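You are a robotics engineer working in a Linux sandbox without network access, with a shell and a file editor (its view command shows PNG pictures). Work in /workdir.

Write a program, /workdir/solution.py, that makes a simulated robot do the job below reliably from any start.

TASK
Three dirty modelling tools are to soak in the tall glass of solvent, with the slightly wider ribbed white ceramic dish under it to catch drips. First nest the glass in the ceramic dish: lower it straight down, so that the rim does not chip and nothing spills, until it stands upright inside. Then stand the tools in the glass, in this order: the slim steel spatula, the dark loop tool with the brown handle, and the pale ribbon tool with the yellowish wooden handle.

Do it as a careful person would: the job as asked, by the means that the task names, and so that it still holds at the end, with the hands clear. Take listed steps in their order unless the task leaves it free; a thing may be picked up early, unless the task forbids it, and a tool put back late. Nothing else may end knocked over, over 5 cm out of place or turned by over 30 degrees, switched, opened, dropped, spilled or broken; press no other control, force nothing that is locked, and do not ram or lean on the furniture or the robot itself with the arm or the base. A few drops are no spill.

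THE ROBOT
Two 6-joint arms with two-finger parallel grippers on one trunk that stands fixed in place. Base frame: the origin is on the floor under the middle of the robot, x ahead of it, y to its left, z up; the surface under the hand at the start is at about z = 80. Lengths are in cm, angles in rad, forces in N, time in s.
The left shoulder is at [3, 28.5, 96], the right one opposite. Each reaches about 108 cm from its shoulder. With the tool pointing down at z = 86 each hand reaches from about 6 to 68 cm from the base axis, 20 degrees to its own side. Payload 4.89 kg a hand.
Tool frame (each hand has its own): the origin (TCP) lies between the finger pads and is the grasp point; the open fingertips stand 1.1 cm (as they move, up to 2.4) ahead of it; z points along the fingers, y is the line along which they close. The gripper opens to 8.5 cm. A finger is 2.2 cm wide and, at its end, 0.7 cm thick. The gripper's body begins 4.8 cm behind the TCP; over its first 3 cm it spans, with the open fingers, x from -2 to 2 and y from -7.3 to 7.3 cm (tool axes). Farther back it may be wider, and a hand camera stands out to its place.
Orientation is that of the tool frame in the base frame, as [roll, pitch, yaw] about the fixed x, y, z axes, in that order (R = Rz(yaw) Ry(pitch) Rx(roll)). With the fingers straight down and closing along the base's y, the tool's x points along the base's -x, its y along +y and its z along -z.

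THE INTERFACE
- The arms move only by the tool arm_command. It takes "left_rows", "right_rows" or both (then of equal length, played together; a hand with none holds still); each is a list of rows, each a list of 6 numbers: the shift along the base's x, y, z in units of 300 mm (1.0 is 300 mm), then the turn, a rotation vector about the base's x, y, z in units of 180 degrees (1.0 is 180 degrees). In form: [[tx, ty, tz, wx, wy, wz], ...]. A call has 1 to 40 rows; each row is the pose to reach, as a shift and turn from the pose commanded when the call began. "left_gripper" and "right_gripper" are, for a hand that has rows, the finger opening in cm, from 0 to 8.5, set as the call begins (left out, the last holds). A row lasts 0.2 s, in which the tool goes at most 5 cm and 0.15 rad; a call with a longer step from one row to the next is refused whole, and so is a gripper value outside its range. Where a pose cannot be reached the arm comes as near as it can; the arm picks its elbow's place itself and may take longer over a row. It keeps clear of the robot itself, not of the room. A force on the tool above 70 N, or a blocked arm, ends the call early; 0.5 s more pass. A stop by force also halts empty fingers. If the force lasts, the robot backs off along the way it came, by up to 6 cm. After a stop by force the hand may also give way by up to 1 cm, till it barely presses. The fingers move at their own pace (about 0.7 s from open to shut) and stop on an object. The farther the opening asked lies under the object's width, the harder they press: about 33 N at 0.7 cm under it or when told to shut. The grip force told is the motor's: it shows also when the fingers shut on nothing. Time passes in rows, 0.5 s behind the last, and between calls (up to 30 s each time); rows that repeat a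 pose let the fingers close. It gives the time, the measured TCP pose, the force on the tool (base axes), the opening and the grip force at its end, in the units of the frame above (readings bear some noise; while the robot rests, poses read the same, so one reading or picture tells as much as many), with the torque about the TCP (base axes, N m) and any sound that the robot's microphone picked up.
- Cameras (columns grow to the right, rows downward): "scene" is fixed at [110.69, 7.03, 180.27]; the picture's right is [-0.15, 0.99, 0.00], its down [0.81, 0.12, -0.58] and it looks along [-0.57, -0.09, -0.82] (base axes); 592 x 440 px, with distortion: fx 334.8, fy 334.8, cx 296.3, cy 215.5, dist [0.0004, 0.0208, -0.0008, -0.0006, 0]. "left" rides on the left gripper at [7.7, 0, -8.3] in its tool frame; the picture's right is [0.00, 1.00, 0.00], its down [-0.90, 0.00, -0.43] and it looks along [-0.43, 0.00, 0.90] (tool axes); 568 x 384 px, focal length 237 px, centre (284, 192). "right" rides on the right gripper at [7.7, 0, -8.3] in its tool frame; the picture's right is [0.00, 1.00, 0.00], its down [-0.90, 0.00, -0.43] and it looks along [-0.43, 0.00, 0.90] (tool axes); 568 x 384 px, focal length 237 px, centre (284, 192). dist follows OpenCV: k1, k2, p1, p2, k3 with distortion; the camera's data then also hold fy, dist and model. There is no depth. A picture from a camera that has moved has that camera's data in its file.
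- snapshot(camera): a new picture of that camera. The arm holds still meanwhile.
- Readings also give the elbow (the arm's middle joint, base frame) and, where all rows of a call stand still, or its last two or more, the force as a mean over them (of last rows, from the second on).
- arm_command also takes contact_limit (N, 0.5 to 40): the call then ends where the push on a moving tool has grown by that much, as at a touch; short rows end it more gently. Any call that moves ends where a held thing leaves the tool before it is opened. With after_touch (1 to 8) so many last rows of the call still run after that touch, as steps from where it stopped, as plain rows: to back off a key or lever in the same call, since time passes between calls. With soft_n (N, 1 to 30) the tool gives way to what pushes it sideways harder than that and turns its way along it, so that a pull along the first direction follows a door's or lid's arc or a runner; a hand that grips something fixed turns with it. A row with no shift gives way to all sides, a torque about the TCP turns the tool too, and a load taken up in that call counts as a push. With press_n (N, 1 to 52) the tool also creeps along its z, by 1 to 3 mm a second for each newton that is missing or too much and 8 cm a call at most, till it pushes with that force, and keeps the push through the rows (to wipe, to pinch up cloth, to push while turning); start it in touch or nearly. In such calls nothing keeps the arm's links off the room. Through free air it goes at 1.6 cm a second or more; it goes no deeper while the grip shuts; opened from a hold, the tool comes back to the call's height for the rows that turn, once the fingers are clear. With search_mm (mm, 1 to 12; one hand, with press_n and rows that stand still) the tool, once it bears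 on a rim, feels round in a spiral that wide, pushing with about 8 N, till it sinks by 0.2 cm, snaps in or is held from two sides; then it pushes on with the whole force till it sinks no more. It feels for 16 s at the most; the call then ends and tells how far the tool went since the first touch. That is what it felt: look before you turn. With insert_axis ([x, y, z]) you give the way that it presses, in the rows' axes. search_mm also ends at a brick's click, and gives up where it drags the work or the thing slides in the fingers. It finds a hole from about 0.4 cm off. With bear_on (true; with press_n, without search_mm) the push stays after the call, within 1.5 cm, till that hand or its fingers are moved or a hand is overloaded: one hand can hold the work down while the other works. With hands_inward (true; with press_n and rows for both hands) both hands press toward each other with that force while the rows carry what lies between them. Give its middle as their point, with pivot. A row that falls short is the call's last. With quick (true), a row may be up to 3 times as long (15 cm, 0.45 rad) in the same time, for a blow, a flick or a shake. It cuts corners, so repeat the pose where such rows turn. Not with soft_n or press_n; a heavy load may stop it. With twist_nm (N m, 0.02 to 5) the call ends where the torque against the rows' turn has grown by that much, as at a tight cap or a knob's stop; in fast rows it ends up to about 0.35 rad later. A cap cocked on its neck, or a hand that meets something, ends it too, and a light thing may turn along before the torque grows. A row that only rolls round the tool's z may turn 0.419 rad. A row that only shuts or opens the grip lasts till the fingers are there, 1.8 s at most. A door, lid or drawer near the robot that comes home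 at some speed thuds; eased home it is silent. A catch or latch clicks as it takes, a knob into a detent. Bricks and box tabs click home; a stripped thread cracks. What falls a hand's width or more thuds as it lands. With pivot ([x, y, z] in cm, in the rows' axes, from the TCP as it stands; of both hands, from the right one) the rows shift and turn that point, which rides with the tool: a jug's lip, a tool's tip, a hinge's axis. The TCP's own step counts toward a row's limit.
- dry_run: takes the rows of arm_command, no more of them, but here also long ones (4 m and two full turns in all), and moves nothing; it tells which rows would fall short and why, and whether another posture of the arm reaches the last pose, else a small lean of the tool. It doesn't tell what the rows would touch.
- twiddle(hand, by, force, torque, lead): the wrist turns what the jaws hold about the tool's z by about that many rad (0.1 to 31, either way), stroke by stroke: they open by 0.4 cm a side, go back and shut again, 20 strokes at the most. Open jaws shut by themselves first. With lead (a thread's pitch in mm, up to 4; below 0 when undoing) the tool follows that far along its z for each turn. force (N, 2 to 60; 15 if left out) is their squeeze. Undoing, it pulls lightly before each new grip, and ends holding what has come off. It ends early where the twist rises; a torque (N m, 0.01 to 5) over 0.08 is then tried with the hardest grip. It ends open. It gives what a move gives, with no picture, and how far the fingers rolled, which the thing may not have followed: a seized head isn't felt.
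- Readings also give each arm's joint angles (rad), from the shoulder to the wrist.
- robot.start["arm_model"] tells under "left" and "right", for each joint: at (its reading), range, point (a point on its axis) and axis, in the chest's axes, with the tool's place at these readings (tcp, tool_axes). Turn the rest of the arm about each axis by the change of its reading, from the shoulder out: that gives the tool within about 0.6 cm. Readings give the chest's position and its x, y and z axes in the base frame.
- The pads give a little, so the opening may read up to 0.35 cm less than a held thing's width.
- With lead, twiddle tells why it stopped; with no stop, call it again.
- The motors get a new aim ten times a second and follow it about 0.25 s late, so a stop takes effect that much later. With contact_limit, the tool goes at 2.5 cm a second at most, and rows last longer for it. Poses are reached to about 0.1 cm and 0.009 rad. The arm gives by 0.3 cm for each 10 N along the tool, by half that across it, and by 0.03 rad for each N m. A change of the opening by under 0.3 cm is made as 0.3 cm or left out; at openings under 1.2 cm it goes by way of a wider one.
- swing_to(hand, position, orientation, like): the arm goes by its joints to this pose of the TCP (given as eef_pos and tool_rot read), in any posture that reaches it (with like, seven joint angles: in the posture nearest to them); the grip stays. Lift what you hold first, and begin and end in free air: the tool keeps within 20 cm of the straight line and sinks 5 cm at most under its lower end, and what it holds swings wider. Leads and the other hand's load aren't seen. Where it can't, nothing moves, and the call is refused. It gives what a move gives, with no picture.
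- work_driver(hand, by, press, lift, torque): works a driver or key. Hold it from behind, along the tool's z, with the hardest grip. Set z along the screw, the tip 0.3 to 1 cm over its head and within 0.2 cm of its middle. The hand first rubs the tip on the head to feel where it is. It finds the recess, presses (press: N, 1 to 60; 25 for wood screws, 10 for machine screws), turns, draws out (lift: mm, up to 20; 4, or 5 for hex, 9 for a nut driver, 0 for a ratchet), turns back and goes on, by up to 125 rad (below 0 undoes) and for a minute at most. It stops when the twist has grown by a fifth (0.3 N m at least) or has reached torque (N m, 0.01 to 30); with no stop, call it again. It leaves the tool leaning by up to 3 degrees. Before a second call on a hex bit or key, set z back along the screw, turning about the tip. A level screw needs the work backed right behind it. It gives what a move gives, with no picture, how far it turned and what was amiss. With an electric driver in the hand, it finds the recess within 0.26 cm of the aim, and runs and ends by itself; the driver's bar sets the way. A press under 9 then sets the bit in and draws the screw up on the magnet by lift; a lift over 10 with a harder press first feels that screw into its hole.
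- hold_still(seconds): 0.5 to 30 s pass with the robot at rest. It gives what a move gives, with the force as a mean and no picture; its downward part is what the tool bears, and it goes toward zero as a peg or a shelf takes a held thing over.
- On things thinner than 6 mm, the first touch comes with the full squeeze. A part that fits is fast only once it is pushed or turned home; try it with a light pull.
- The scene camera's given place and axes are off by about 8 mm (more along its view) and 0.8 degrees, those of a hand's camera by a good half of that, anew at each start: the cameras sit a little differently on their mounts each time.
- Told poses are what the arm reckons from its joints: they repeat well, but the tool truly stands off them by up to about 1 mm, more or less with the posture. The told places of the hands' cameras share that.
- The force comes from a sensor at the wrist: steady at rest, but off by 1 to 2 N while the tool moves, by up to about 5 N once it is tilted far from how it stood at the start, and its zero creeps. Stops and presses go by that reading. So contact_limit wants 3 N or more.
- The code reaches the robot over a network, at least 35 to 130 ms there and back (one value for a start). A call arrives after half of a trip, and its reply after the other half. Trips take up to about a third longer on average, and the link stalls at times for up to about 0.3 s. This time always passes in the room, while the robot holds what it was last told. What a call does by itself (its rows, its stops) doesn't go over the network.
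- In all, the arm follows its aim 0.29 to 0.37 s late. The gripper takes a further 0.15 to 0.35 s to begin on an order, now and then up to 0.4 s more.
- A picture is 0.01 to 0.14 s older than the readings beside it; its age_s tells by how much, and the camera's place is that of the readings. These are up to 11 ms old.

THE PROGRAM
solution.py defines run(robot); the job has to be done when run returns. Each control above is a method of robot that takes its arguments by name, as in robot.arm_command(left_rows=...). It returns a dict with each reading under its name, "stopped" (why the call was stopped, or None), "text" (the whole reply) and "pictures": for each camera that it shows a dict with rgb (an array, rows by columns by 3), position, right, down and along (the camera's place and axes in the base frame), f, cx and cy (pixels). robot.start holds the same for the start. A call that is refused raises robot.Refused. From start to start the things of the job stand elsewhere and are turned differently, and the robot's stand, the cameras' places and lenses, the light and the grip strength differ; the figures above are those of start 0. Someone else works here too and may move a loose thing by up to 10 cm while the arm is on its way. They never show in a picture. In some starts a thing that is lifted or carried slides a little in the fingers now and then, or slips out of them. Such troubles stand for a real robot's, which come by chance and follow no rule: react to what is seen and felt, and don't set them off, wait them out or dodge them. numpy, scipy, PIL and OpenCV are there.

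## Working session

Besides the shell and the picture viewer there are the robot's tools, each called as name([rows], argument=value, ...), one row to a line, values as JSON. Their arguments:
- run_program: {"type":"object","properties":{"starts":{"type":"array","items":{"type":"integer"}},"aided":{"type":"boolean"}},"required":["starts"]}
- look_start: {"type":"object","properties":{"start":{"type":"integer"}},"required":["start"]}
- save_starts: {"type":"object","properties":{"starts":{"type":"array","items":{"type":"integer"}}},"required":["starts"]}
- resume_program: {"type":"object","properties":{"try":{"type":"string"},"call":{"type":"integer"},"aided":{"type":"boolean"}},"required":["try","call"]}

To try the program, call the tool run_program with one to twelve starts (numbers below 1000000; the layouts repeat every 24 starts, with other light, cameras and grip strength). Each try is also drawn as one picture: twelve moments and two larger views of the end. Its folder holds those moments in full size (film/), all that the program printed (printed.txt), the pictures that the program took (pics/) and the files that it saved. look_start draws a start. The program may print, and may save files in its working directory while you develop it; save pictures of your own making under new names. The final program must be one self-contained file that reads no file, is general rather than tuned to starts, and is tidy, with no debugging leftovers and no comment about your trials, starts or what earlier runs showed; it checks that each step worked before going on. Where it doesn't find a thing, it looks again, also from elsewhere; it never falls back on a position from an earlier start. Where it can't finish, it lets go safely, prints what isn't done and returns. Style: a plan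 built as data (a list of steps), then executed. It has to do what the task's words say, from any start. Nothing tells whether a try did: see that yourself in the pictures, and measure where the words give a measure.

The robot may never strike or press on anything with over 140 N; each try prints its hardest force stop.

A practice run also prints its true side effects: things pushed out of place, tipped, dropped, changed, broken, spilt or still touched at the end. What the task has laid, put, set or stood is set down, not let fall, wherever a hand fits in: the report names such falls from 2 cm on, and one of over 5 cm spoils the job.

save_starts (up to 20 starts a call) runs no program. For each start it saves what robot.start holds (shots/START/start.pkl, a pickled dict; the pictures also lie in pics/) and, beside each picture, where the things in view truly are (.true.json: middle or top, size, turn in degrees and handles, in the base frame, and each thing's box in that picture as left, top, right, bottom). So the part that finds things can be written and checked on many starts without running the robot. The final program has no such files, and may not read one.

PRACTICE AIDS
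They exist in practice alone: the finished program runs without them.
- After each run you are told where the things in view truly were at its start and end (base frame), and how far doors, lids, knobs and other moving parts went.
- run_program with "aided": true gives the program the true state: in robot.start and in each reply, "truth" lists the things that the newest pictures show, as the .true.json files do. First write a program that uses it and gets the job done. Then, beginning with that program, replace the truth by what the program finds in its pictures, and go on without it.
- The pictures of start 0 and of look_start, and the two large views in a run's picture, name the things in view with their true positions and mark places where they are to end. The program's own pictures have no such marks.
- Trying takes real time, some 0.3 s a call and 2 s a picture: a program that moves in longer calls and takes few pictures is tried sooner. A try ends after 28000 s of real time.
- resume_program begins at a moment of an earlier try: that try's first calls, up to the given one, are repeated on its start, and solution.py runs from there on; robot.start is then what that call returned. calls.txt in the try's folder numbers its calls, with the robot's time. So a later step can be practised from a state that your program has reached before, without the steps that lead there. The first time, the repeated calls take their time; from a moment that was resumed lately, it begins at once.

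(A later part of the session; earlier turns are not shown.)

View /workdir/v/sc0.png

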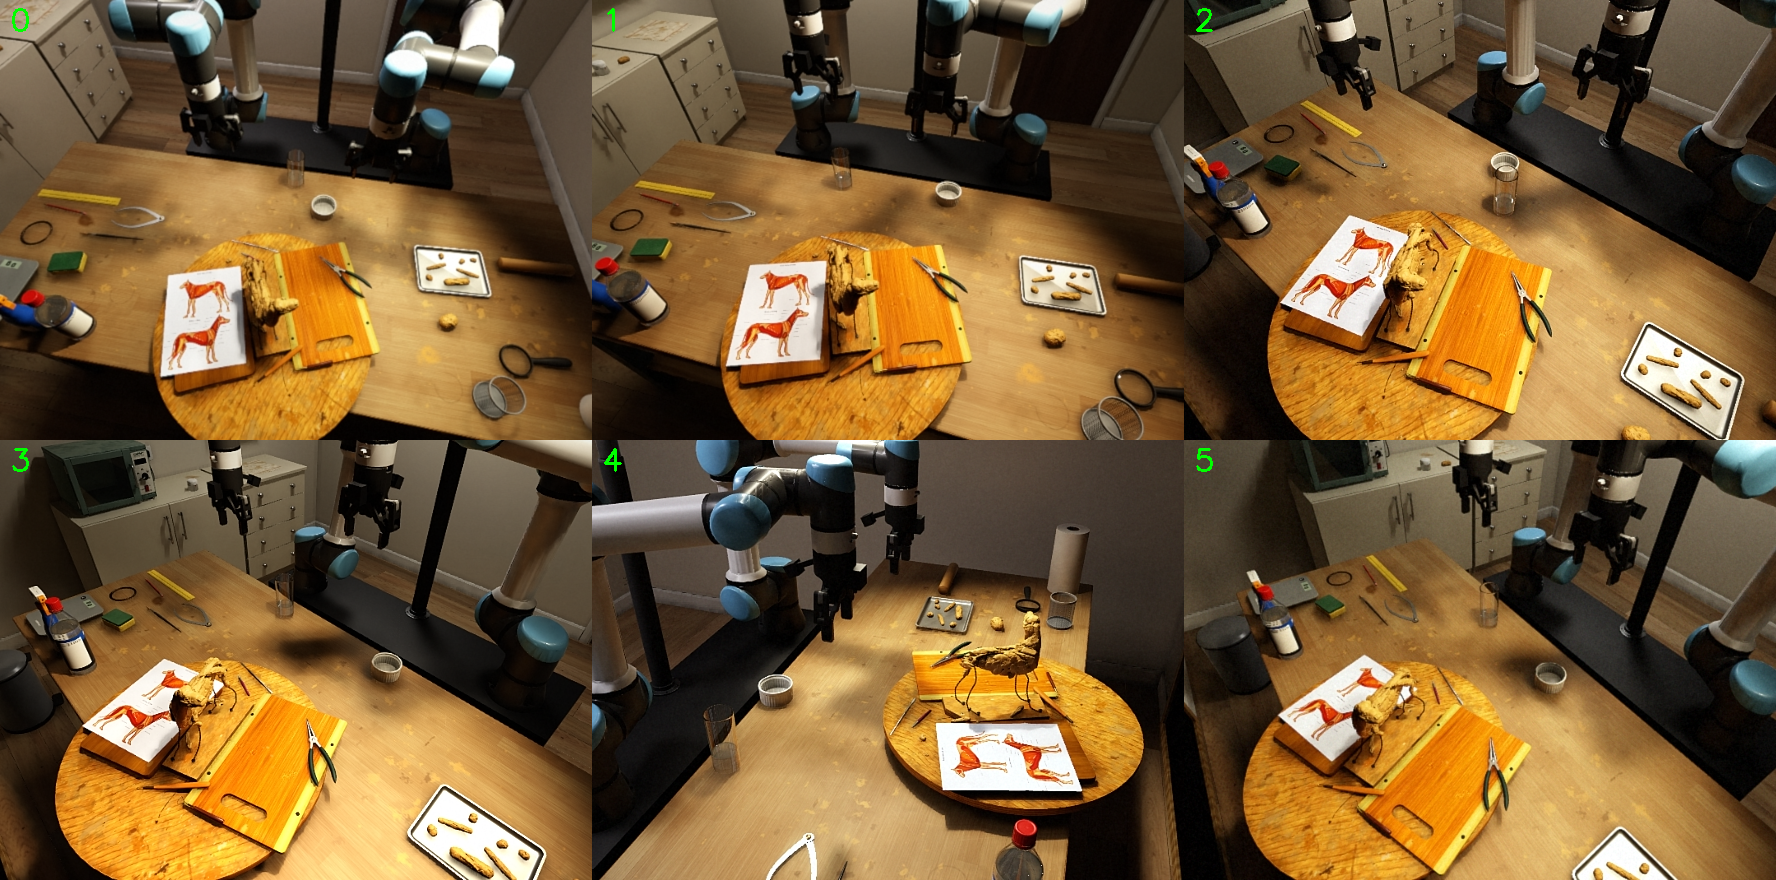

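View /workdir/v/sc1.png

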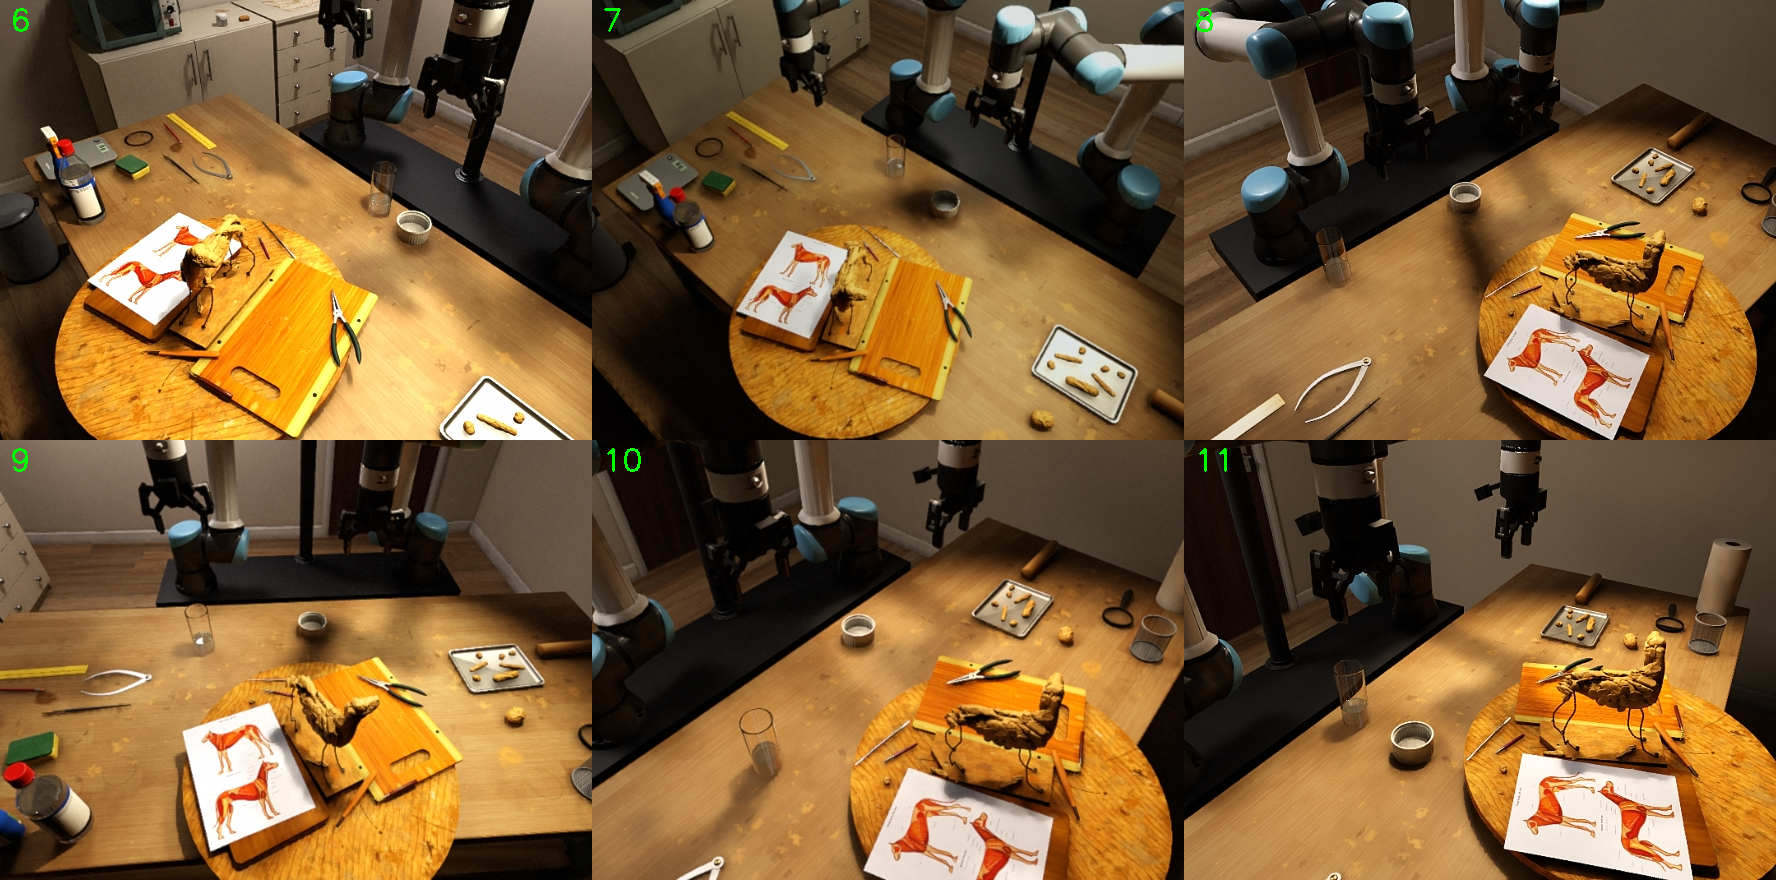

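View /workdir/v/sc2.png

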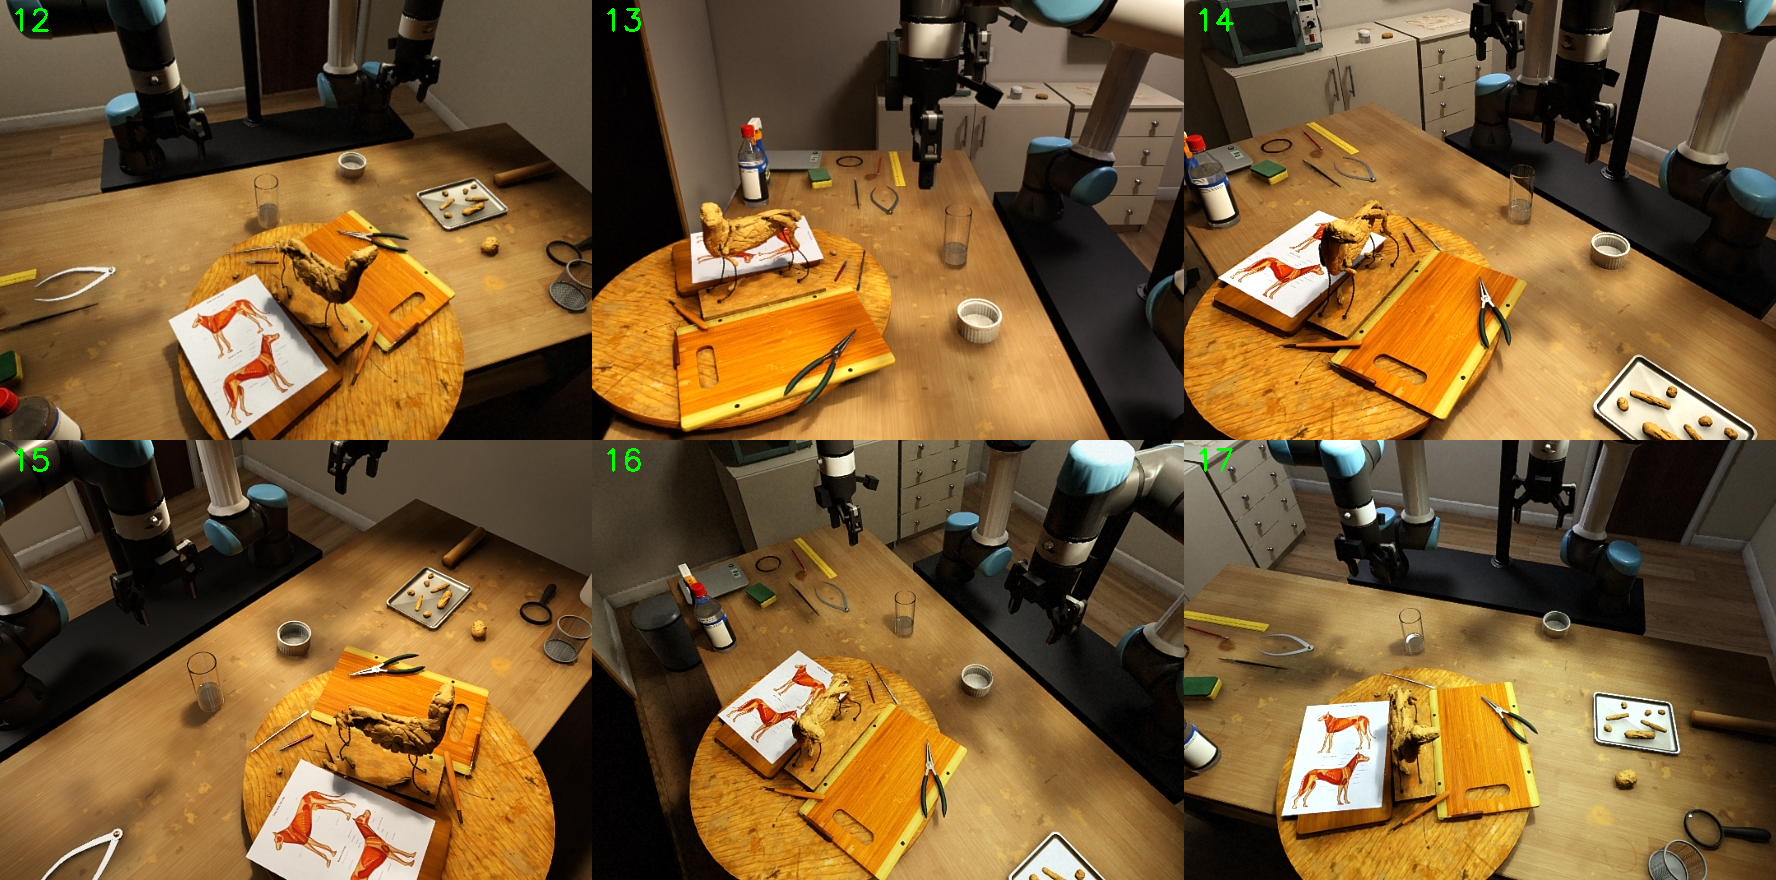

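View /workdir/v/sc3.png

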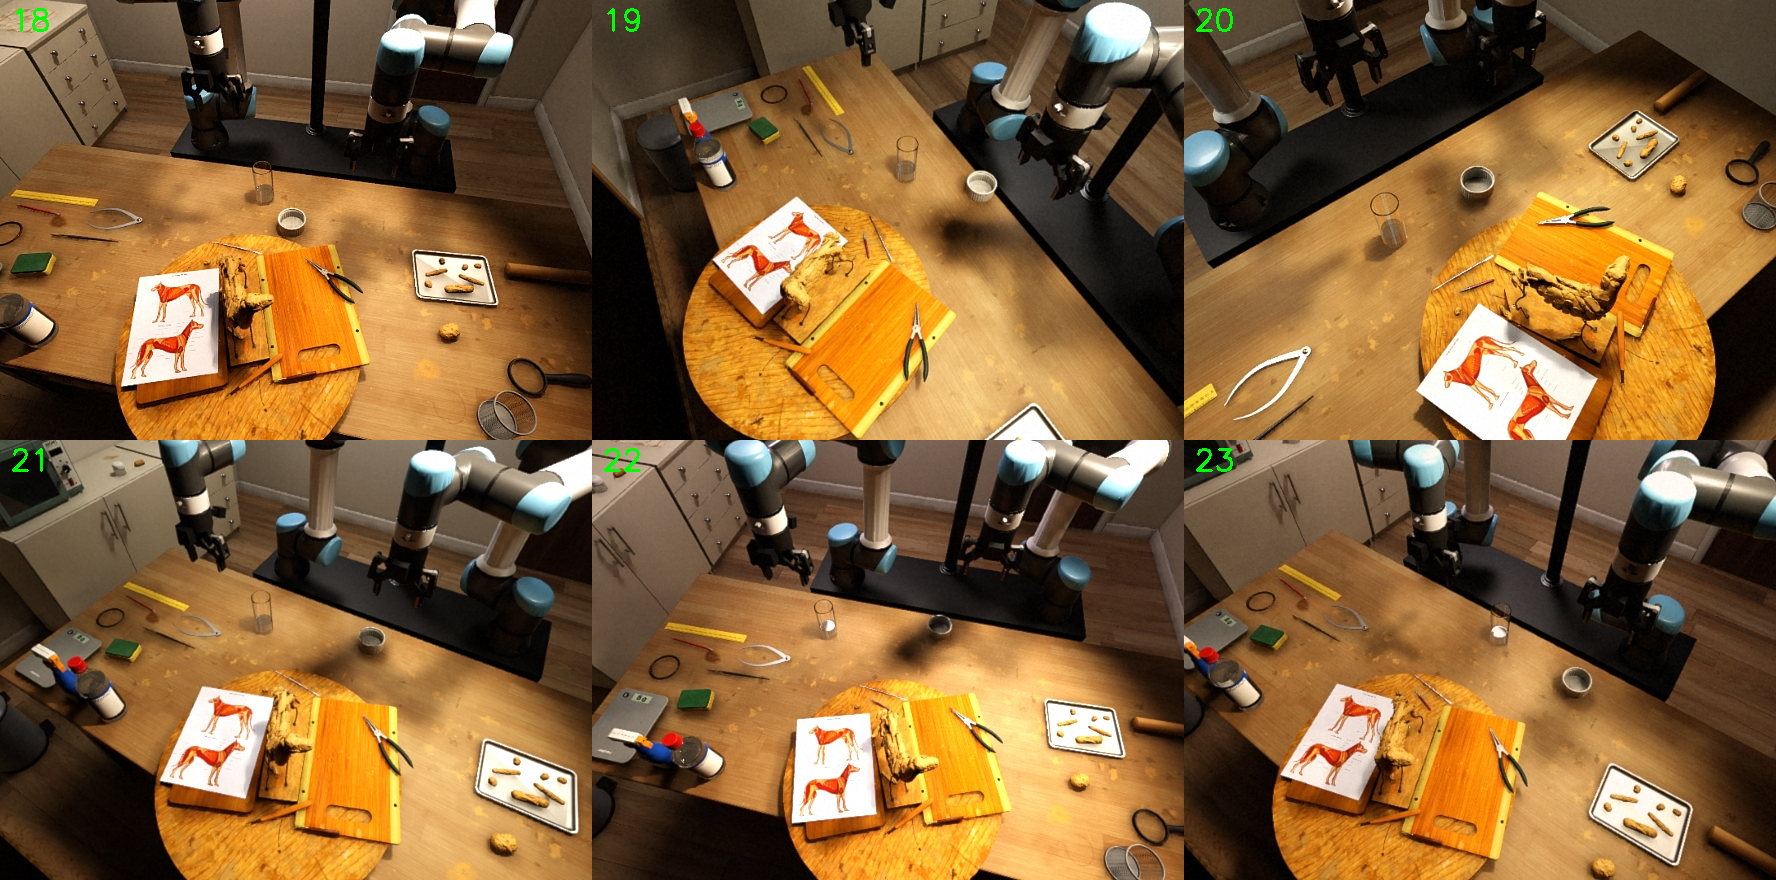

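```bash
cd /workdir; python3 -c "
import cv2,numpy as np,pickle
for s in range(0,40):
    d=pickle.load(open(f'shots/{s}/start.pkl','rb'))
    p=d['pictures']
    print(s,d['left_eef_pos'],d['right_eef_pos'],d['left_tool_rot'],d['right_tool_rot'],d['chest position'],p['scene']['position'],p['scene']['f'],p['left']['f'],p['right']['f'],p['left']['rgb'].shape, 'dist' in p['left']) if s<10 or s in (24,25) else 0
a=cv2.imread('shots/8/pics/000_scene.png')[180:400,290:560]
b=cv2.imread('shots/14/pics/000_scene.png')[190:410,40:310]
cv2.imwrite('v/a.png',cv2.resize(np.hstack([a,b]),None,fx=3.4,fy=3.4,interpolation=cv2.INTER_CUBIC))
"
```

```text
0 [53.23, 17.71, 119.03] [51.45, -22.42, 121.38] [-3.141, 0.0, -3.141] [-3.141, 0.002, 3.141] [-0.01, -0.01, 95.99] [110.69   7.03 180.27] 334.8 237.3 237.3 (384, 568, 3) False
1 [45.55, 13.17, 121.11] [43.98, -17.79, 125.71] [-3.142, 0.0, 3.141] [3.142, 0.0, -3.141] [-0.0, 0.01, 95.99] [120.47  21.16 171.73] 359.1 237.3 237.3 (384, 568, 3) False
2 [37.56, 9.73, 124.49] [62.01, -40.06, 116.15] [3.141, 0.0, 3.142] [-3.14, 0.0, -3.142] [-0.0, -0.0, 95.99] [105.33  33.7  169.77] 400.4 237.3 237.3 (384, 568, 3) False
3 [38.11, 7.21, 125.56] [46.85, -30.77, 119.21] [-3.142, 0.0, 3.141] [3.142, 0.0, 3.141] [0.0, 0.0, 95.99] [103.96  55.7  161.21] 392.9 237.3 237.3 (384, 568, 3) False
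4 [52.02, 20.95, 116.39] [52.52, -19.58, 120.18] [-3.142, 0.0, 3.142] [3.141, 0.0, -3.142] [-0.01, 0.01, 96.0] [  91.28 -109.4   173.51] 599.2 237.3 237.3 (384, 568, 3) False
5 [36.7, 12.71, 126.57] [41.8, -22.38, 125.32] [-3.142, 0.0, 3.142] [3.14, 0.0, -3.142] [0.0, -0.02, 96.02] [ 94.24  56.18 168.36] 398.3 237.3 237.3 (384, 568, 3) False
6 [42.79, 20.45, 125.34] [36.14, -14.16, 126.44] [-3.141, 0.0, 3.141] [3.141, -0.002, 3.141] [0.0, 0.0, 96.01] [105.12  58.22 162.3 ] 449.3 237.3 237.3 (384, 568, 3) False
7 [37.8, 8.83, 124.04] [54.52, -37.83, 121.6] [3.141, 0.0, -3.142] [3.141, -0.002, -3.142] [-0.01, -0.01, 95.98] [120.14  46.61 203.57] 488.1 237.3 237.3 (384, 568, 3) False
8 [46.53, 9.1, 116.6] [48.43, -28.23, 125.62] [3.142, 0.0, -3.141] [3.141, 0.002, 3.142] [-0.0, -0.01, 96.01] [126.12 -77.88 196.84] 599.2 237.3 237.3 (384, 568, 3) False
9 [46.66, 8.81, 116.75] [45.29, -33.0, 122.88] [-3.142, -0.002, 3.141] [3.142, 0.002, 3.141] [-0.01, -0.01, 95.97] [125.71 -14.28 165.1 ] 379.1 237.3 237.3 (384, 568, 3) False
24 [44.06, 17.54, 124.9] [51.55, -21.99, 118.72] [3.141, 0.0, 3.141] [-3.141, 0.0, 3.142] [0.01, 0.01, 96.0] [ 87.21  64.34 164.46] 505.1 237.3 237.3 (384, 568, 3) False
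25 [43.58, 18.76, 122.7] [45.0, -15.0, 119.78] [-3.141, 0.0, 3.142] [3.142, 0.002, -3.142] [-0.01, -0.0, 96.01] [101.22  44.69 177.36] 379.6 237.3 237.3 (384, 568, 3) False
```

View /workdir/v/a.png

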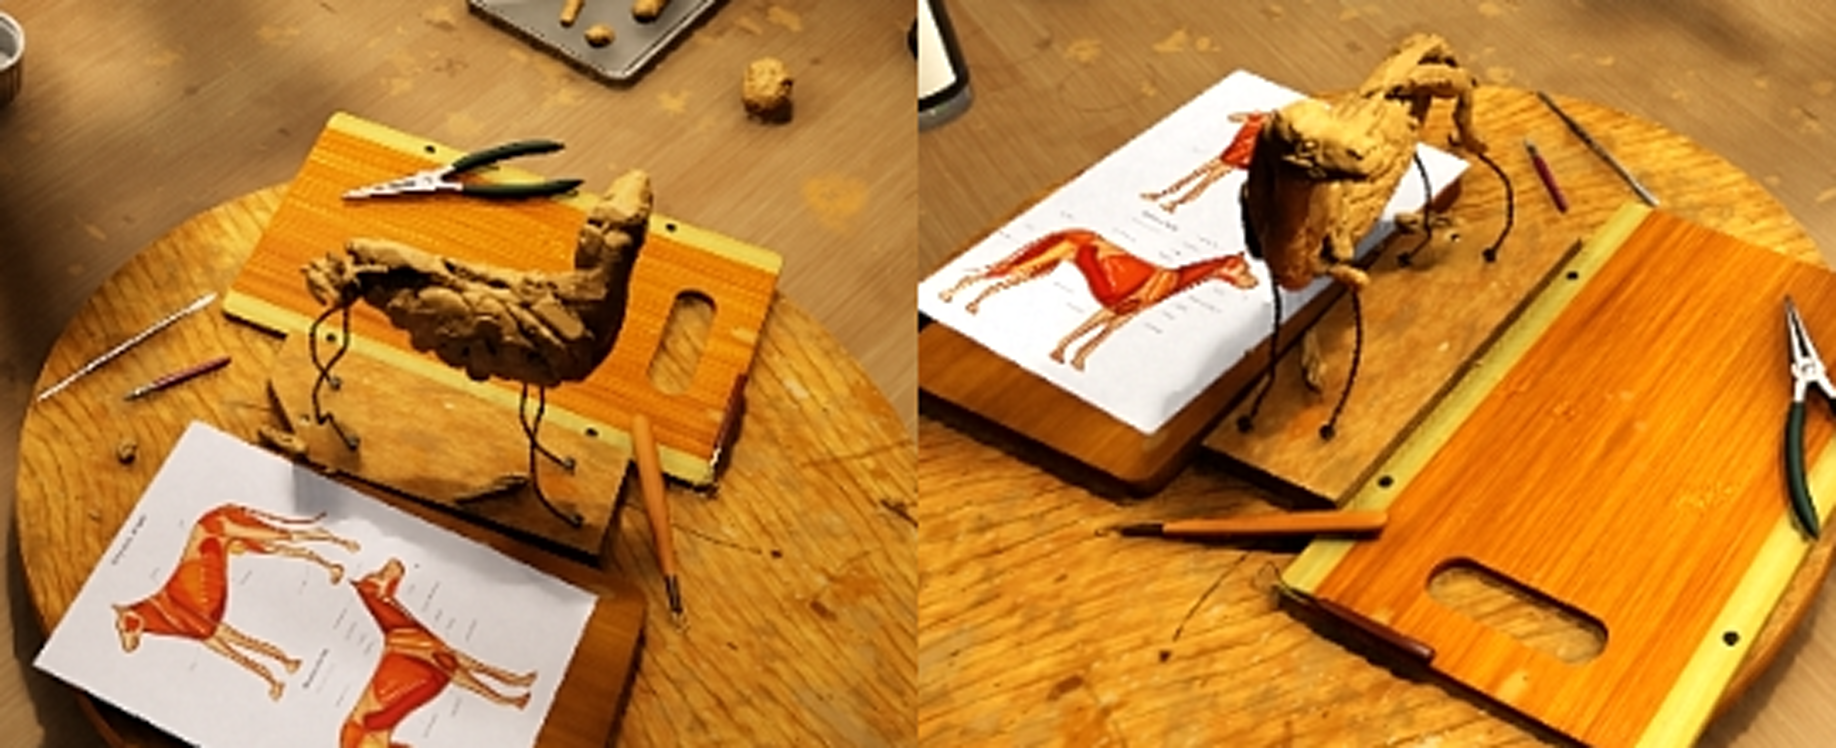

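```bash
cd /workdir; cat > kin.py <<'E'
import numpy as np, pickle
from scipy.spatial.transform import Rotation as Rot
class Arm:
    def __init__(s, start, hand):
        m=start['arm_model'][hand]
        s.at=np.array(m['at']); s.lim=np.array(m['range'])
        s.pt=np.array(m['point'])+np.array([0,0,96.]); s.ax=np.array(m['axis'],float)
        n=np.linalg.norm(s.ax,axis=1); s.ax[n>0]/=n[n>0,None]
        s.tcp=np.array(m['tcp'])+[0,0,96.]; s.R0=np.array(m['tool_axes']).T
        s.idx=[0,1,3,4,5,6]
    def fk(s,q):
        R=np.eye(3); t=np.zeros(3); P=[];A=[]
        for i in s.idx:
            P.append(R@s.pt[i]+t); A.append(R@s.ax[i])
            Ri=Rot.from_rotvec(s.ax[i]*(q[i]-s.at[i])).as_matrix()
            t=R@(s.pt[i]-Ri@s.pt[i])+t; R=R@Ri
        return R@s.tcp+t, R@s.R0, np.array(P), np.array(A)
    def ik(s,p,R,q0,it=60):
        q=np.array(q0,float)
        for k in range(it):
            pp,RR,P,A=s.fk(q)
            e=np.r_[p-pp, 30*Rot.from_matrix(R@RR.T).as_rotvec()]
            if np.linalg.norm(e)<0.01: return q,0.
            J=np.vstack([np.cross(A,pp-P).T,30*A.T])
            d=J.T@np.linalg.solve(J@J.T+1.0*np.eye(6),e)
            d*=min(1,0.3/np.abs(d).max())
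            q[s.idx]+=d; q=np.clip(q,s.lim[:,0],s.lim[:,1])
        return q,np.linalg.norm(e)
def frame(z,y):
    z=np.array(z,float);z/=np.linalg.norm(z); y=np.array(y,float); y-=z*(y@z); y/=np.linalg.norm(y)
    return np.c_[np.cross(y,z),y,z]
def load(s): return pickle.load(open(f'shots/{s}/start.pkl','rb'))
E
python3 -c "
from kin import *
np.set_printoptions(precision=2,suppress=True)
st=load(0)
for h in ['left','right']:
    a=Arm(st,h)
    for s in (1,2,3):
        d=load(s); p,R,P,A=a.fk(np.array(d[h+'_joint angles'])); print(p,d[h+'_eef_pos'])
a=Arm(st,'left')
for x,y in [(92.4,9.7),(93.6,1),(90,4.5),(92.4,24.7),(93.6,16)]:
  for lean in (0,10,20,30,40):
    d=np.array([x-6,y-42,0.]);d/=np.linalg.norm(d)
    z=d*np.sin(np.radians(lean))+[0,0,-np.cos(np.radians(lean))]
    R=frame(z,np.cross([0,0,1],d))
    q,e=a.ik(np.array([x,y,86.8])-2*z,R,a.at)
    print(x,y,lean,q,round(e,2))
"

```

```text
[ 45.5   13.18 121.08] [45.55, 13.17, 121.11]
[ 37.58   9.78 124.43] [37.56, 9.73, 124.49]
[ 38.12   7.19 125.51] [38.11, 7.21, 125.56]
[ 43.97 -17.82 125.71] [43.98, -17.79, 125.71]
[ 62.06 -40.08 116.15] [62.01, -40.06, 116.15]
[ 46.78 -30.71 119.18] [46.85, -30.77, 119.21]
92.4 9.7 0 [ 0.21  1.43  0.    0.03  1.27  1.57 -0.15] 15.69
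92.4 9.7 10 [ 0.2   1.1   0.    0.58  1.86  1.54 -0.15] 0.0
92.4 9.7 20 [ 0.2   0.98  0.    0.89  2.22  1.52 -0.15] 0.0
92.4 9.7 30 [ 0.19  0.93  0.    1.09  2.54  1.49 -0.15] 0.0
92.4 9.7 40 [ 0.18  0.91  0.    1.24  2.84  1.46 -0.14] 0.0
93.6 1 0 [ 0.3   1.66  0.    0.03  0.81  1.57 -0.14] 44.75
93.6 1 10 [ 0.29  1.45  0.    0.03  1.49  1.54 -0.14] 11.45
93.6 1 20 [ 0.28  1.14  0.    0.58  2.07  1.52 -0.14] 0.0
93.6 1 30 [ 0.28  1.05  0.    0.86  2.42  1.49 -0.14] 0.0
93.6 1 40 [ 0.27  1.02  0.    1.03  2.74  1.46 -0.13] 0.0
90 4.5 0 [ 0.27  1.44  0.    0.03  1.28  1.57 -0.15] 11.88
90 4.5 10 [ 0.27  1.09  0.    0.61  1.87  1.54 -0.15] 0.0
90 4.5 20 [ 0.26  0.97  0.    0.9   2.22  1.52 -0.15] 0.0
90 4.5 30 [ 0.25  0.92  0.    1.1   2.54  1.49 -0.15] 0.0
90 4.5 40 [ 0.24  0.91  0.    1.25  2.85  1.46 -0.14] 0.0
92.4 24.7 0 [ 0.05  1.1   0.    0.52  1.63  1.57 -0.15] 0.0
92.4 24.7 10 [ 0.04  0.95  0.    0.87  1.99  1.54 -0.16] 0.0
92.4 24.7 20 [ 0.03  0.87  0.    1.1   2.32  1.51 -0.16] 0.0
92.4 24.7 30 [ 0.02  0.83  0.    1.28  2.62  1.48 -0.16] 0.0
92.4 24.7 40 [ 0.01  0.83  0.    1.4   2.92  1.45 -0.15] 0.0
93.6 16 0 [ 0.14  1.4   0.    0.03  1.33  1.57 -0.15] 6.4
93.6 16 10 [ 0.13  1.06  0.    0.65  1.89  1.54 -0.15] 0.0
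93.6 16 20 [ 0.13  0.96  0.    0.94  2.24  1.52 -0.15] 0.0
93.6 16 30 [ 0.12  0.91  0.    1.13  2.56  1.49 -0.15] 0.0
93.6 16 40 [ 0.11  0.9   0.    1.27  2.86  1.46 -0.14] 0.0
```

```bash
cd /workdir; cat > dev.py <<'E'
import numpy as np, pickle, os
from scipy.spatial.transform import Rotation as Rot
np.set_printoptions(precision=2,suppress=True,linewidth=160)
CAM=np.array([7.7,0,-8.3])
def frame(z,y):
    z=np.array(z,float);z/=np.linalg.norm(z); y=np.array(y,float); y-=z*(y@z); y/=np.linalg.norm(y)
    return np.c_[np.cross(y,z),y,z]
def lean(az,tilt,roll=0):
    az,tilt,roll=np.radians([az,tilt,roll])
    d=np.array([np.cos(az),np.sin(az),0])
    R=frame(d*np.sin(tilt)+[0,0,-np.cos(tilt)],np.cross([0,0,1],d))
    return R@Rot.from_rotvec([0,0,roll]).as_matrix()
class Dev:
    def __init__(s,robot): s.r=robot; s.last=robot.start; s.log=[]
    def pose(s,h): return np.array(s.last[h+'_eef_pos']),Rot.from_euler('xyz',s.last[h+'_tool_rot']).as_matrix()
    def move(s,h,p,R=None,step=4,turn=.12,hold=0,grip=None,**kw):
        p0,R0=s.pose(h); R=R0 if R is None else R
        d=np.array(p,float)-p0; w=Rot.from_matrix(R@R0.T).as_rotvec()
        n=max(1,int(np.ceil(max(np.linalg.norm(d)/step,np.linalg.norm(w)/turn))))
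        rows=[list(np.r_[d/30,w/np.pi]*min(1,(i+1)/n)) for i in range(n+hold)]
        if grip is not None: kw[h+'_gripper']=grip
        s.last=s.r.arm_command(**{h+'_rows':rows},**kw)
        pp,RR=s.pose(h)
        print('move',h,np.array(p),'err',pp-p,round(Rot.from_matrix(R@RR.T).magnitude(),3),s.last['stopped'],s.last[h+'_ft_force'],s.last[h+'_grip_width'],s.last[h+'_joint angles'],list(s.last.get('pictures',{})),s.last['t'])
    def snap(s,c,tag=''):
        r=s.r.snapshot(camera=c); d=dict(r); d['tag']=tag; d['last']={k:v for k,v in s.last.items() if k not in('pictures','arm_model')}
        s.log.append(d); return r['pictures'][c]
    def save(s): pickle.dump(s.log,open('log.pkl','wb'))
E
cat > exp1.py <<'E'
def run(robot):
    D=Dev(robot); T={t['name']:t for t in robot.start['truth']} if isinstance(robot.start['truth'],list) else robot.start['truth']
    print(type(robot.start['truth']),os.getcwd(),list(T))
    g=np.array(T['tall glass']['centre']); d=np.array(T['spirit dish']['centre']); sp=np.array(T['steel spatula']['centre']); lo=np.array(T['dark loop tool']['centre']); ri=np.array(T['pale ribbon tool']['centre'])
    D.move('right',[g[0],g[1],108],lean(0,0)); print(D.last['text']); D.snap('right','glass')
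    D.move('right',[g[0],g[1],100],lean(0,0)); D.snap('right','glass')
    D.move('right',[g[0],g[1],112],lean(0,0))
    D.move('right',[g[0]+12,g[1],112],lean(0,0))
    D.move('right',[sp[0]-3,sp[1],100],lean(0,0)); D.snap('right','spat')
    D.move('right',[sp[0]-1,sp[1],92],lean(0,0),grip=2.5); D.snap('right','spat')
    D.move('right',[45,-30,115],lean(0,0),grip=0);D.snap('right','closed')
    D.move('left',[d[0]+4,d[1],115],lean(0,0)); D.snap('left','dish')
    D.move('left',[d[0]+4,d[1],92],lean(0,0)); D.snap('left','dish')
    D.move('left',[50,35,120],lean(0,0))
    D.move('left',[85,35,120],lean(0,20)); D.snap('left','far')
    D.move('left',[lo[0],lo[1]+8,108],lean(-30,20)); D.snap('left','far')
    D.move('left',[lo[0],lo[1]+5,97],lean(-60,30)); D.snap('left','far')
    D.move('left',[lo[0],lo[1]+2,92],lean(-69,35)); D.snap('left','far');D.snap('scene','far')
    D.move('left',[lo[0],lo[1]+10,105],lean(-69,35))
    D.save()
E
cat dev.py exp1.py > solution.py
```

```text
(no output)
```

run_program(starts=[4], aided=true)

```text
start 4: the program ran to its end; ended at 31 s after 27 calls; force stops 0; side effects: none; picture: runs/003_start4/film.png
truly, at the start (base frame, cm): tall glass middle [24.8, -22.3, 87.5], turned -38.0 degrees; spirit dish middle [23.2, 5.1, 82.3], turned -6.0 degrees; steel spatula middle [59.5, 1.2, 85.8], turned -95.0 degrees; dark loop tool middle [92.4, 24.7, 86.8], turned -69.0 degrees; pale ribbon tool middle [93.6, 16.0, 86.4], turned -43.0 degrees; long-nosed pliers middle [64.3, 30.8, 87.1], turned -121.0 degrees; pliers arm middle [67.6, 31.7, 87.1], turned to 0.0 degrees (shut 0.0, open 32.0); clay dog model middle [79.6, 10.7, 97.8], turned -67.0 degrees; bamboo board middle [73.8, 25.2, 86.0], turned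 -69.0 degrees; purple clay shaper middle [64.0, 1.4, 85.8], turned -107.0 degrees; clay nugget middle [66.2, -5.5, 86.0]; clay twist middle [73.5, 2.2, 87.2]
truly, at the end (base frame, cm): tall glass middle [24.8, -22.3, 87.5], turned -38.0 degrees; spirit dish middle [23.2, 5.1, 82.3], turned -6.0 degrees; steel spatula middle [59.5, 1.2, 85.8], turned -95.0 degrees; dark loop tool middle [92.4, 24.7, 86.8], turned -69.0 degrees; pale ribbon tool middle [93.6, 16.0, 86.4], turned -43.0 degrees; clay dog model middle [79.6, 10.7, 97.8], turned -67.0 degrees; bamboo board middle [73.8, 25.2, 86.0], turned -69.0 degrees; pliers arm middle [67.6, 31.7, 87.1], turned to 0.0 degrees (shut 0.0, open 32.0); clay crumb middle [77.7, 14.3, 86.6], turned -26.0 degrees; clay strip middle [85.4, 9.1, 87.8]; long-nosed pliers middle [64.3, 30.8, 87.1], turned -121.0 degrees; plywood turntable middle [83.7, 9.9, 84.6], turned to 0.0 degrees (shut 0.0, open 360.0); calipers leg middle [50.0, -42.0, 80.4], turned to 0.0 degrees (shut -10.0, open 70.0); calipers middle [54.0, -44.2, 80.4], turned -84.0 degrees; clay twist middle [73.5, 2.2, 87.2]; clay lump middle [72.1, 63.1, 81.5]
truly, parts that move: pliers arm turns from 0 (shut) to 32 (open) degrees: 0 at the start, 0 to 0 on the way, 0 at the end; calipers leg turns from -10 (shut) to 70 (open) degrees: 0 at the start, 0 to 0 on the way, 0 at the end; plywood turntable turns from 0 (shut) to 360 (open) degrees: 0 at the start, 0 to 0 on the way, 0 at the end
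1, 0.161]
left_elbow: [5.5, 41.41, 138.5]
right_eef_pos: [24.74, -22.3, 107.97]
right_tool_rot: [3.141, 0.002, -3.142]
right_ft_force: [0.0, 0.0, 0.0]
right_torque: [0.02, 0.0, 0.0]
right_grip_width: 8.51
right_grip_force: 0.1
right_joint angles: [0.295, -0.644, 0.0, 2.159, 1.517, 1.571, 0.295]
right_elbow: [-18.61, -48.7, 129.99]
right joints allow a turn about the tool's z of: [2.618, -3.316]
chest position: [-0.01, 0.02, 96.0]
chest axes: [[1.0, -0.0001, 0.0], [0.0001, 1.0, -0.0001], [0.0, 0.0001, 1.0]]
move right [ 24.8 -22.3 100. ] err [0.03 0.01 0.02] 0.004 None [-0.1, 0.0, 0.2] 8.51 [0.293, -0.627, 0.0, 2.354, 1.726, 1.571, 0.293] [] 3.4
move right [ 24.8 -22.3 112. ] err [ 0.   -0.01  0.03] 0.002 None [-0.4, 0.6, -0.6] 8.51 [0.293, -0.632, 0.0, 2.051, 1.421, 1.571, 0.293] [] 4.8
move right [ 36.8 -22.3 112. ] err [ 0.   -0.01 -0.06] 0.002 None [-0.7, 0.0, 0.4] 8.51 [0.194, -0.363, 0.0, 1.923, 1.557, 1.571, 0.192] [] 6.3
move right [ 56.5   1.2 100. ] err [ 0.01  0.07 -0.01] 0.003 None [0.2, -0.3, -0.2] 8.51 [0.506, 0.422, 0.0, 1.421, 1.841, 1.571, 0.504] [] 9.0
move right [58.5  1.2 92. ] err [ 0.05 -0.08  0.04] 0.007 None [0.0, -0.3, -0.2] 2.48 [0.49, 0.518, 0.0, 1.494, 2.019, 1.573, 0.489] [] 10.9
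move right [ 45 -30 115] err [-0.12  0.01  0.02] 0.006 None [-0.3, 0.3, -0.5] 0.0 [-0.038, -0.255, 0.0, 1.772, 1.515, 1.566, -0.04] [] 13.9
move left [ 27.2   5.1 115. ] err [-0.06  0.01 -0.05] 0.003 None [0.3, 0.1, 0.0] 8.51 [0.731, -0.209, 0.0, 1.74, 1.532, 1.574, 0.731] [] 16.2
move left [27.2  5.1 92. ] err [-0.03  0.03  0.03] 0.002 None [-0.5, 0.1, -0.1] 8.51 [0.73, -0.045, 0.0, 2.218, 2.171, 1.571, 0.728] [] 18.1
move left [ 50  35 120] err [ 0.1  -0.05  0.02] 0.004 None [-0.2, -0.1, -0.5] 8.51 [-0.148, -0.145, 0.0, 1.557, 1.412, 1.567, -0.148] [] 21.4
move left [ 85  35 120] err [-0.07 -0.03  0.  ] 0.009 None [0.4, 0.1, 0.2] 8.51 [-0.091, 0.543, 0.0, 0.846, 1.73, 1.541, -0.086] [] 23.9
move left [ 92.4  32.7 108. ] err [-0.02  0.01  0.08] 0.01 None [0.6, 0.3, 0.0] 8.51 [-0.105, 0.759, 0.0, 0.785, 1.841, 1.367, -0.595] [] 26.5
move left [92.4 29.7 97. ] err [ 0.    0.07 -0.06] 0.005 None [0.2, 0.6, 0.1] 8.51 [-0.147, 0.829, 0.0, 0.969, 2.005, 1.087, -1.148] [] 28.4
move left [92.4 26.7 92. ] err [ 0.02 -0.02  0.03] 0.002 None [-0.1, 0.7, 0.4] 8.51 [-0.136, 0.899, 0.0, 0.988, 2.044, 0.979, -1.292] [] 29.7
move left [ 92.4  34.7 105. ] err [-0.04 -0.03  0.  ] 0.004 None [0.4, -0.1, 0.2] 8.51 [-0.234, 0.829, 0.0, 0.761, 1.682, 0.967, -1.407] [] 31.3
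```

```bash
cd /workdir; ls runs/003_start4 runs/003_start4/pics; head -30 runs/003_start4/printed.txt; cat > mont.py <<'E'
import sys,cv2,numpy as np
def mont(files,out,cols=3,scale=1.0):
    ims=[cv2.imread(f) if isinstance(f,str) else f for f in files]
    H=max(i.shape[0] for i in ims);W=max(i.shape[1] for i in ims)
    ims=[cv2.copyMakeBorder(i,0,H-i.shape[0],0,W-i.shape[1],cv2.BORDER_CONSTANT) for i in ims]
    while len(ims)%cols: ims.append(np.zeros_like(ims[0]))
    m=np.vstack([np.hstack(ims[i:i+cols]) for i in range(0,len(ims),cols)])
    if scale!=1: m=cv2.resize(m,None,fx=scale,fy=scale,interpolation=cv2.INTER_CUBIC if scale>1 else cv2.INTER_AREA)
    cv2.imwrite(out,m)
if __name__=='__main__': mont(sys.argv[4:],sys.argv[1],int(sys.argv[2]),float(sys.argv[3]))
E
python3 mont.py v/a.png 3 1 $(ls runs/003_start4/pics/*.png | tail -n +4 | head -12); ls runs/003_start4/pics/*.png | tail -n +4
```

```text
runs/003_start4:
calls.txt
film
film.png
log.pkl
pics
printed.txt
solution.py

runs/003_start4/pics:
000_left.json
000_left.png
000_right.json
000_right.png
000_scene.json
000_scene.png
002_right.json
002_right.png
004_right.json
004_right.png
009_right.json
009_right.png
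011_right.json
011_right.png
014_right.json
014_right.png
016_left.json
016_left.png
018_left.json
018_left.png
022_left.json
022_left.png
025_left.json
025_left.png
027_left.json
027_left.png
029_left.json
029_left.png
030_scene.json
030_scene.png
<class 'list'> /workdir/runs/003_start4 ['tall glass', 'spirit dish', 'steel spatula', 'dark loop tool', 'pale ribbon tool', 'long-nosed pliers', 'pliers arm', 'clay dog model', 'bamboo board', 'purple clay shaper', 'clay nugget', 'clay twist']
move right [ 24.8 -22.3 108. ] err [-0.06  0.   -0.03] 0.002 None [0.0, 0.0, 0.0] 8.51 [0.295, -0.644, 0.0, 2.159, 1.517, 1.571, 0.295] [] 2.3
t: 2.3
left_eef_pos: [52.02, 20.95, 116.37]
left_tool_rot: [-3.142, 0.0, 3.142]
left_ft_force: [0.2, -0.2, -0.2]
left_torque: [0.02, 0.03, 0.01]
left_grip_width: 8.51
left_grip_force: 0.1
left_joint angles: [0.161, -0.009, 0.0, 1.525, 1.518, 1.571, 0.161]
left_elbow: [5.5, 41.41, 138.5]
right_eef_pos: [24.74, -22.3, 107.97]
right_tool_rot: [3.141, 0.002, -3.142]
right_ft_force: [0.0, 0.0, 0.0]
right_torque: [0.02, 0.0, 0.0]
right_grip_width: 8.51
right_grip_force: 0.1
right_joint angles: [0.295, -0.644, 0.0, 2.159, 1.517, 1.571, 0.295]
right_elbow: [-18.61, -48.7, 129.99]
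right joints allow a turn about the tool's z of: [2.618, -3.316]
chest position: [-0.01, 0.02, 96.0]
chest axes: [[1.0, -0.0001, 0.0], [0.0001, 1.0, -0.0001], [0.0, 0.0001, 1.0]]
move right [ 24.8 -22.3 100. ] err [0.03 0.01 0.02] 0.004 None [-0.1, 0.0, 0.2] 8.51 [0.293, -0.627, 0.0, 2.354, 1.726, 1.571, 0.293] [] 3.4
move right [ 24.8 -22.3 112. ] err [ 0.   -0.01  0.03] 0.002 None [-0.4, 0.6, -0.6] 8.51 [0.293, -0.632, 0.0, 2.051, 1.421, 1.571, 0.293] [] 4.8
move right [ 36.8 -22.3 112. ] err [ 0.   -0.01 -0.06] 0.002 None [-0.7, 0.0, 0.4] 8.51 [0.194, -0.363, 0.0, 1.923, 1.557, 1.571, 0.192] [] 6.3
move right [ 56.5   1.2 100. ] err [ 0.01  0.07 -0.01] 0.003 None [0.2, -0.3, -0.2] 8.51 [0.506, 0.422, 0.0, 1.421, 1.841, 1.571, 0.504] [] 9.0
move right [58.5  1.2 92. ] err [ 0.05 -0.08  0.04] 0.007 None [0.0, -0.3, -0.2] 2.48 [0.49, 0.518, 0.0, 1.494, 2.019, 1.573, 0.489] [] 10.9
move right [ 45 -30 115] err [-0.12  0.01  0.02] 0.006 None [-0.3, 0.3, -0.5] 0.0 [-0.038, -0.255, 0.0, 1.772, 1.515, 1.566, -0.04] [] 13.9
move left [ 27.2   5.1 115. ] err [-0.06  0.01 -0.05] 0.003 None [0.3, 0.1, 0.0] 8.51 [0.731, -0.209, 0.0, 1.74, 1.532, 1.574, 0.731] [] 16.2
move left [27.2  5.1 92. ] err [-0.03  0.03  0.03] 0.002 None [-0.5, 0.1, -0.1] 8.51 [0.73, -0.045, 0.0, 2.218, 2.171, 1.571, 0.728] [] 18.1
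runs/003_start4/pics/002_right.png
runs/003_start4/pics/004_right.png
runs/003_start4/pics/009_right.png
runs/003_start4/pics/011_right.png
runs/003_start4/pics/014_right.png
runs/003_start4/pics/016_left.png
runs/003_start4/pics/018_left.png
runs/003_start4/pics/022_left.png
runs/003_start4/pics/025_left.png
runs/003_start4/pics/027_left.png
runs/003_start4/pics/029_left.png
runs/003_start4/pics/030_scene.png
```

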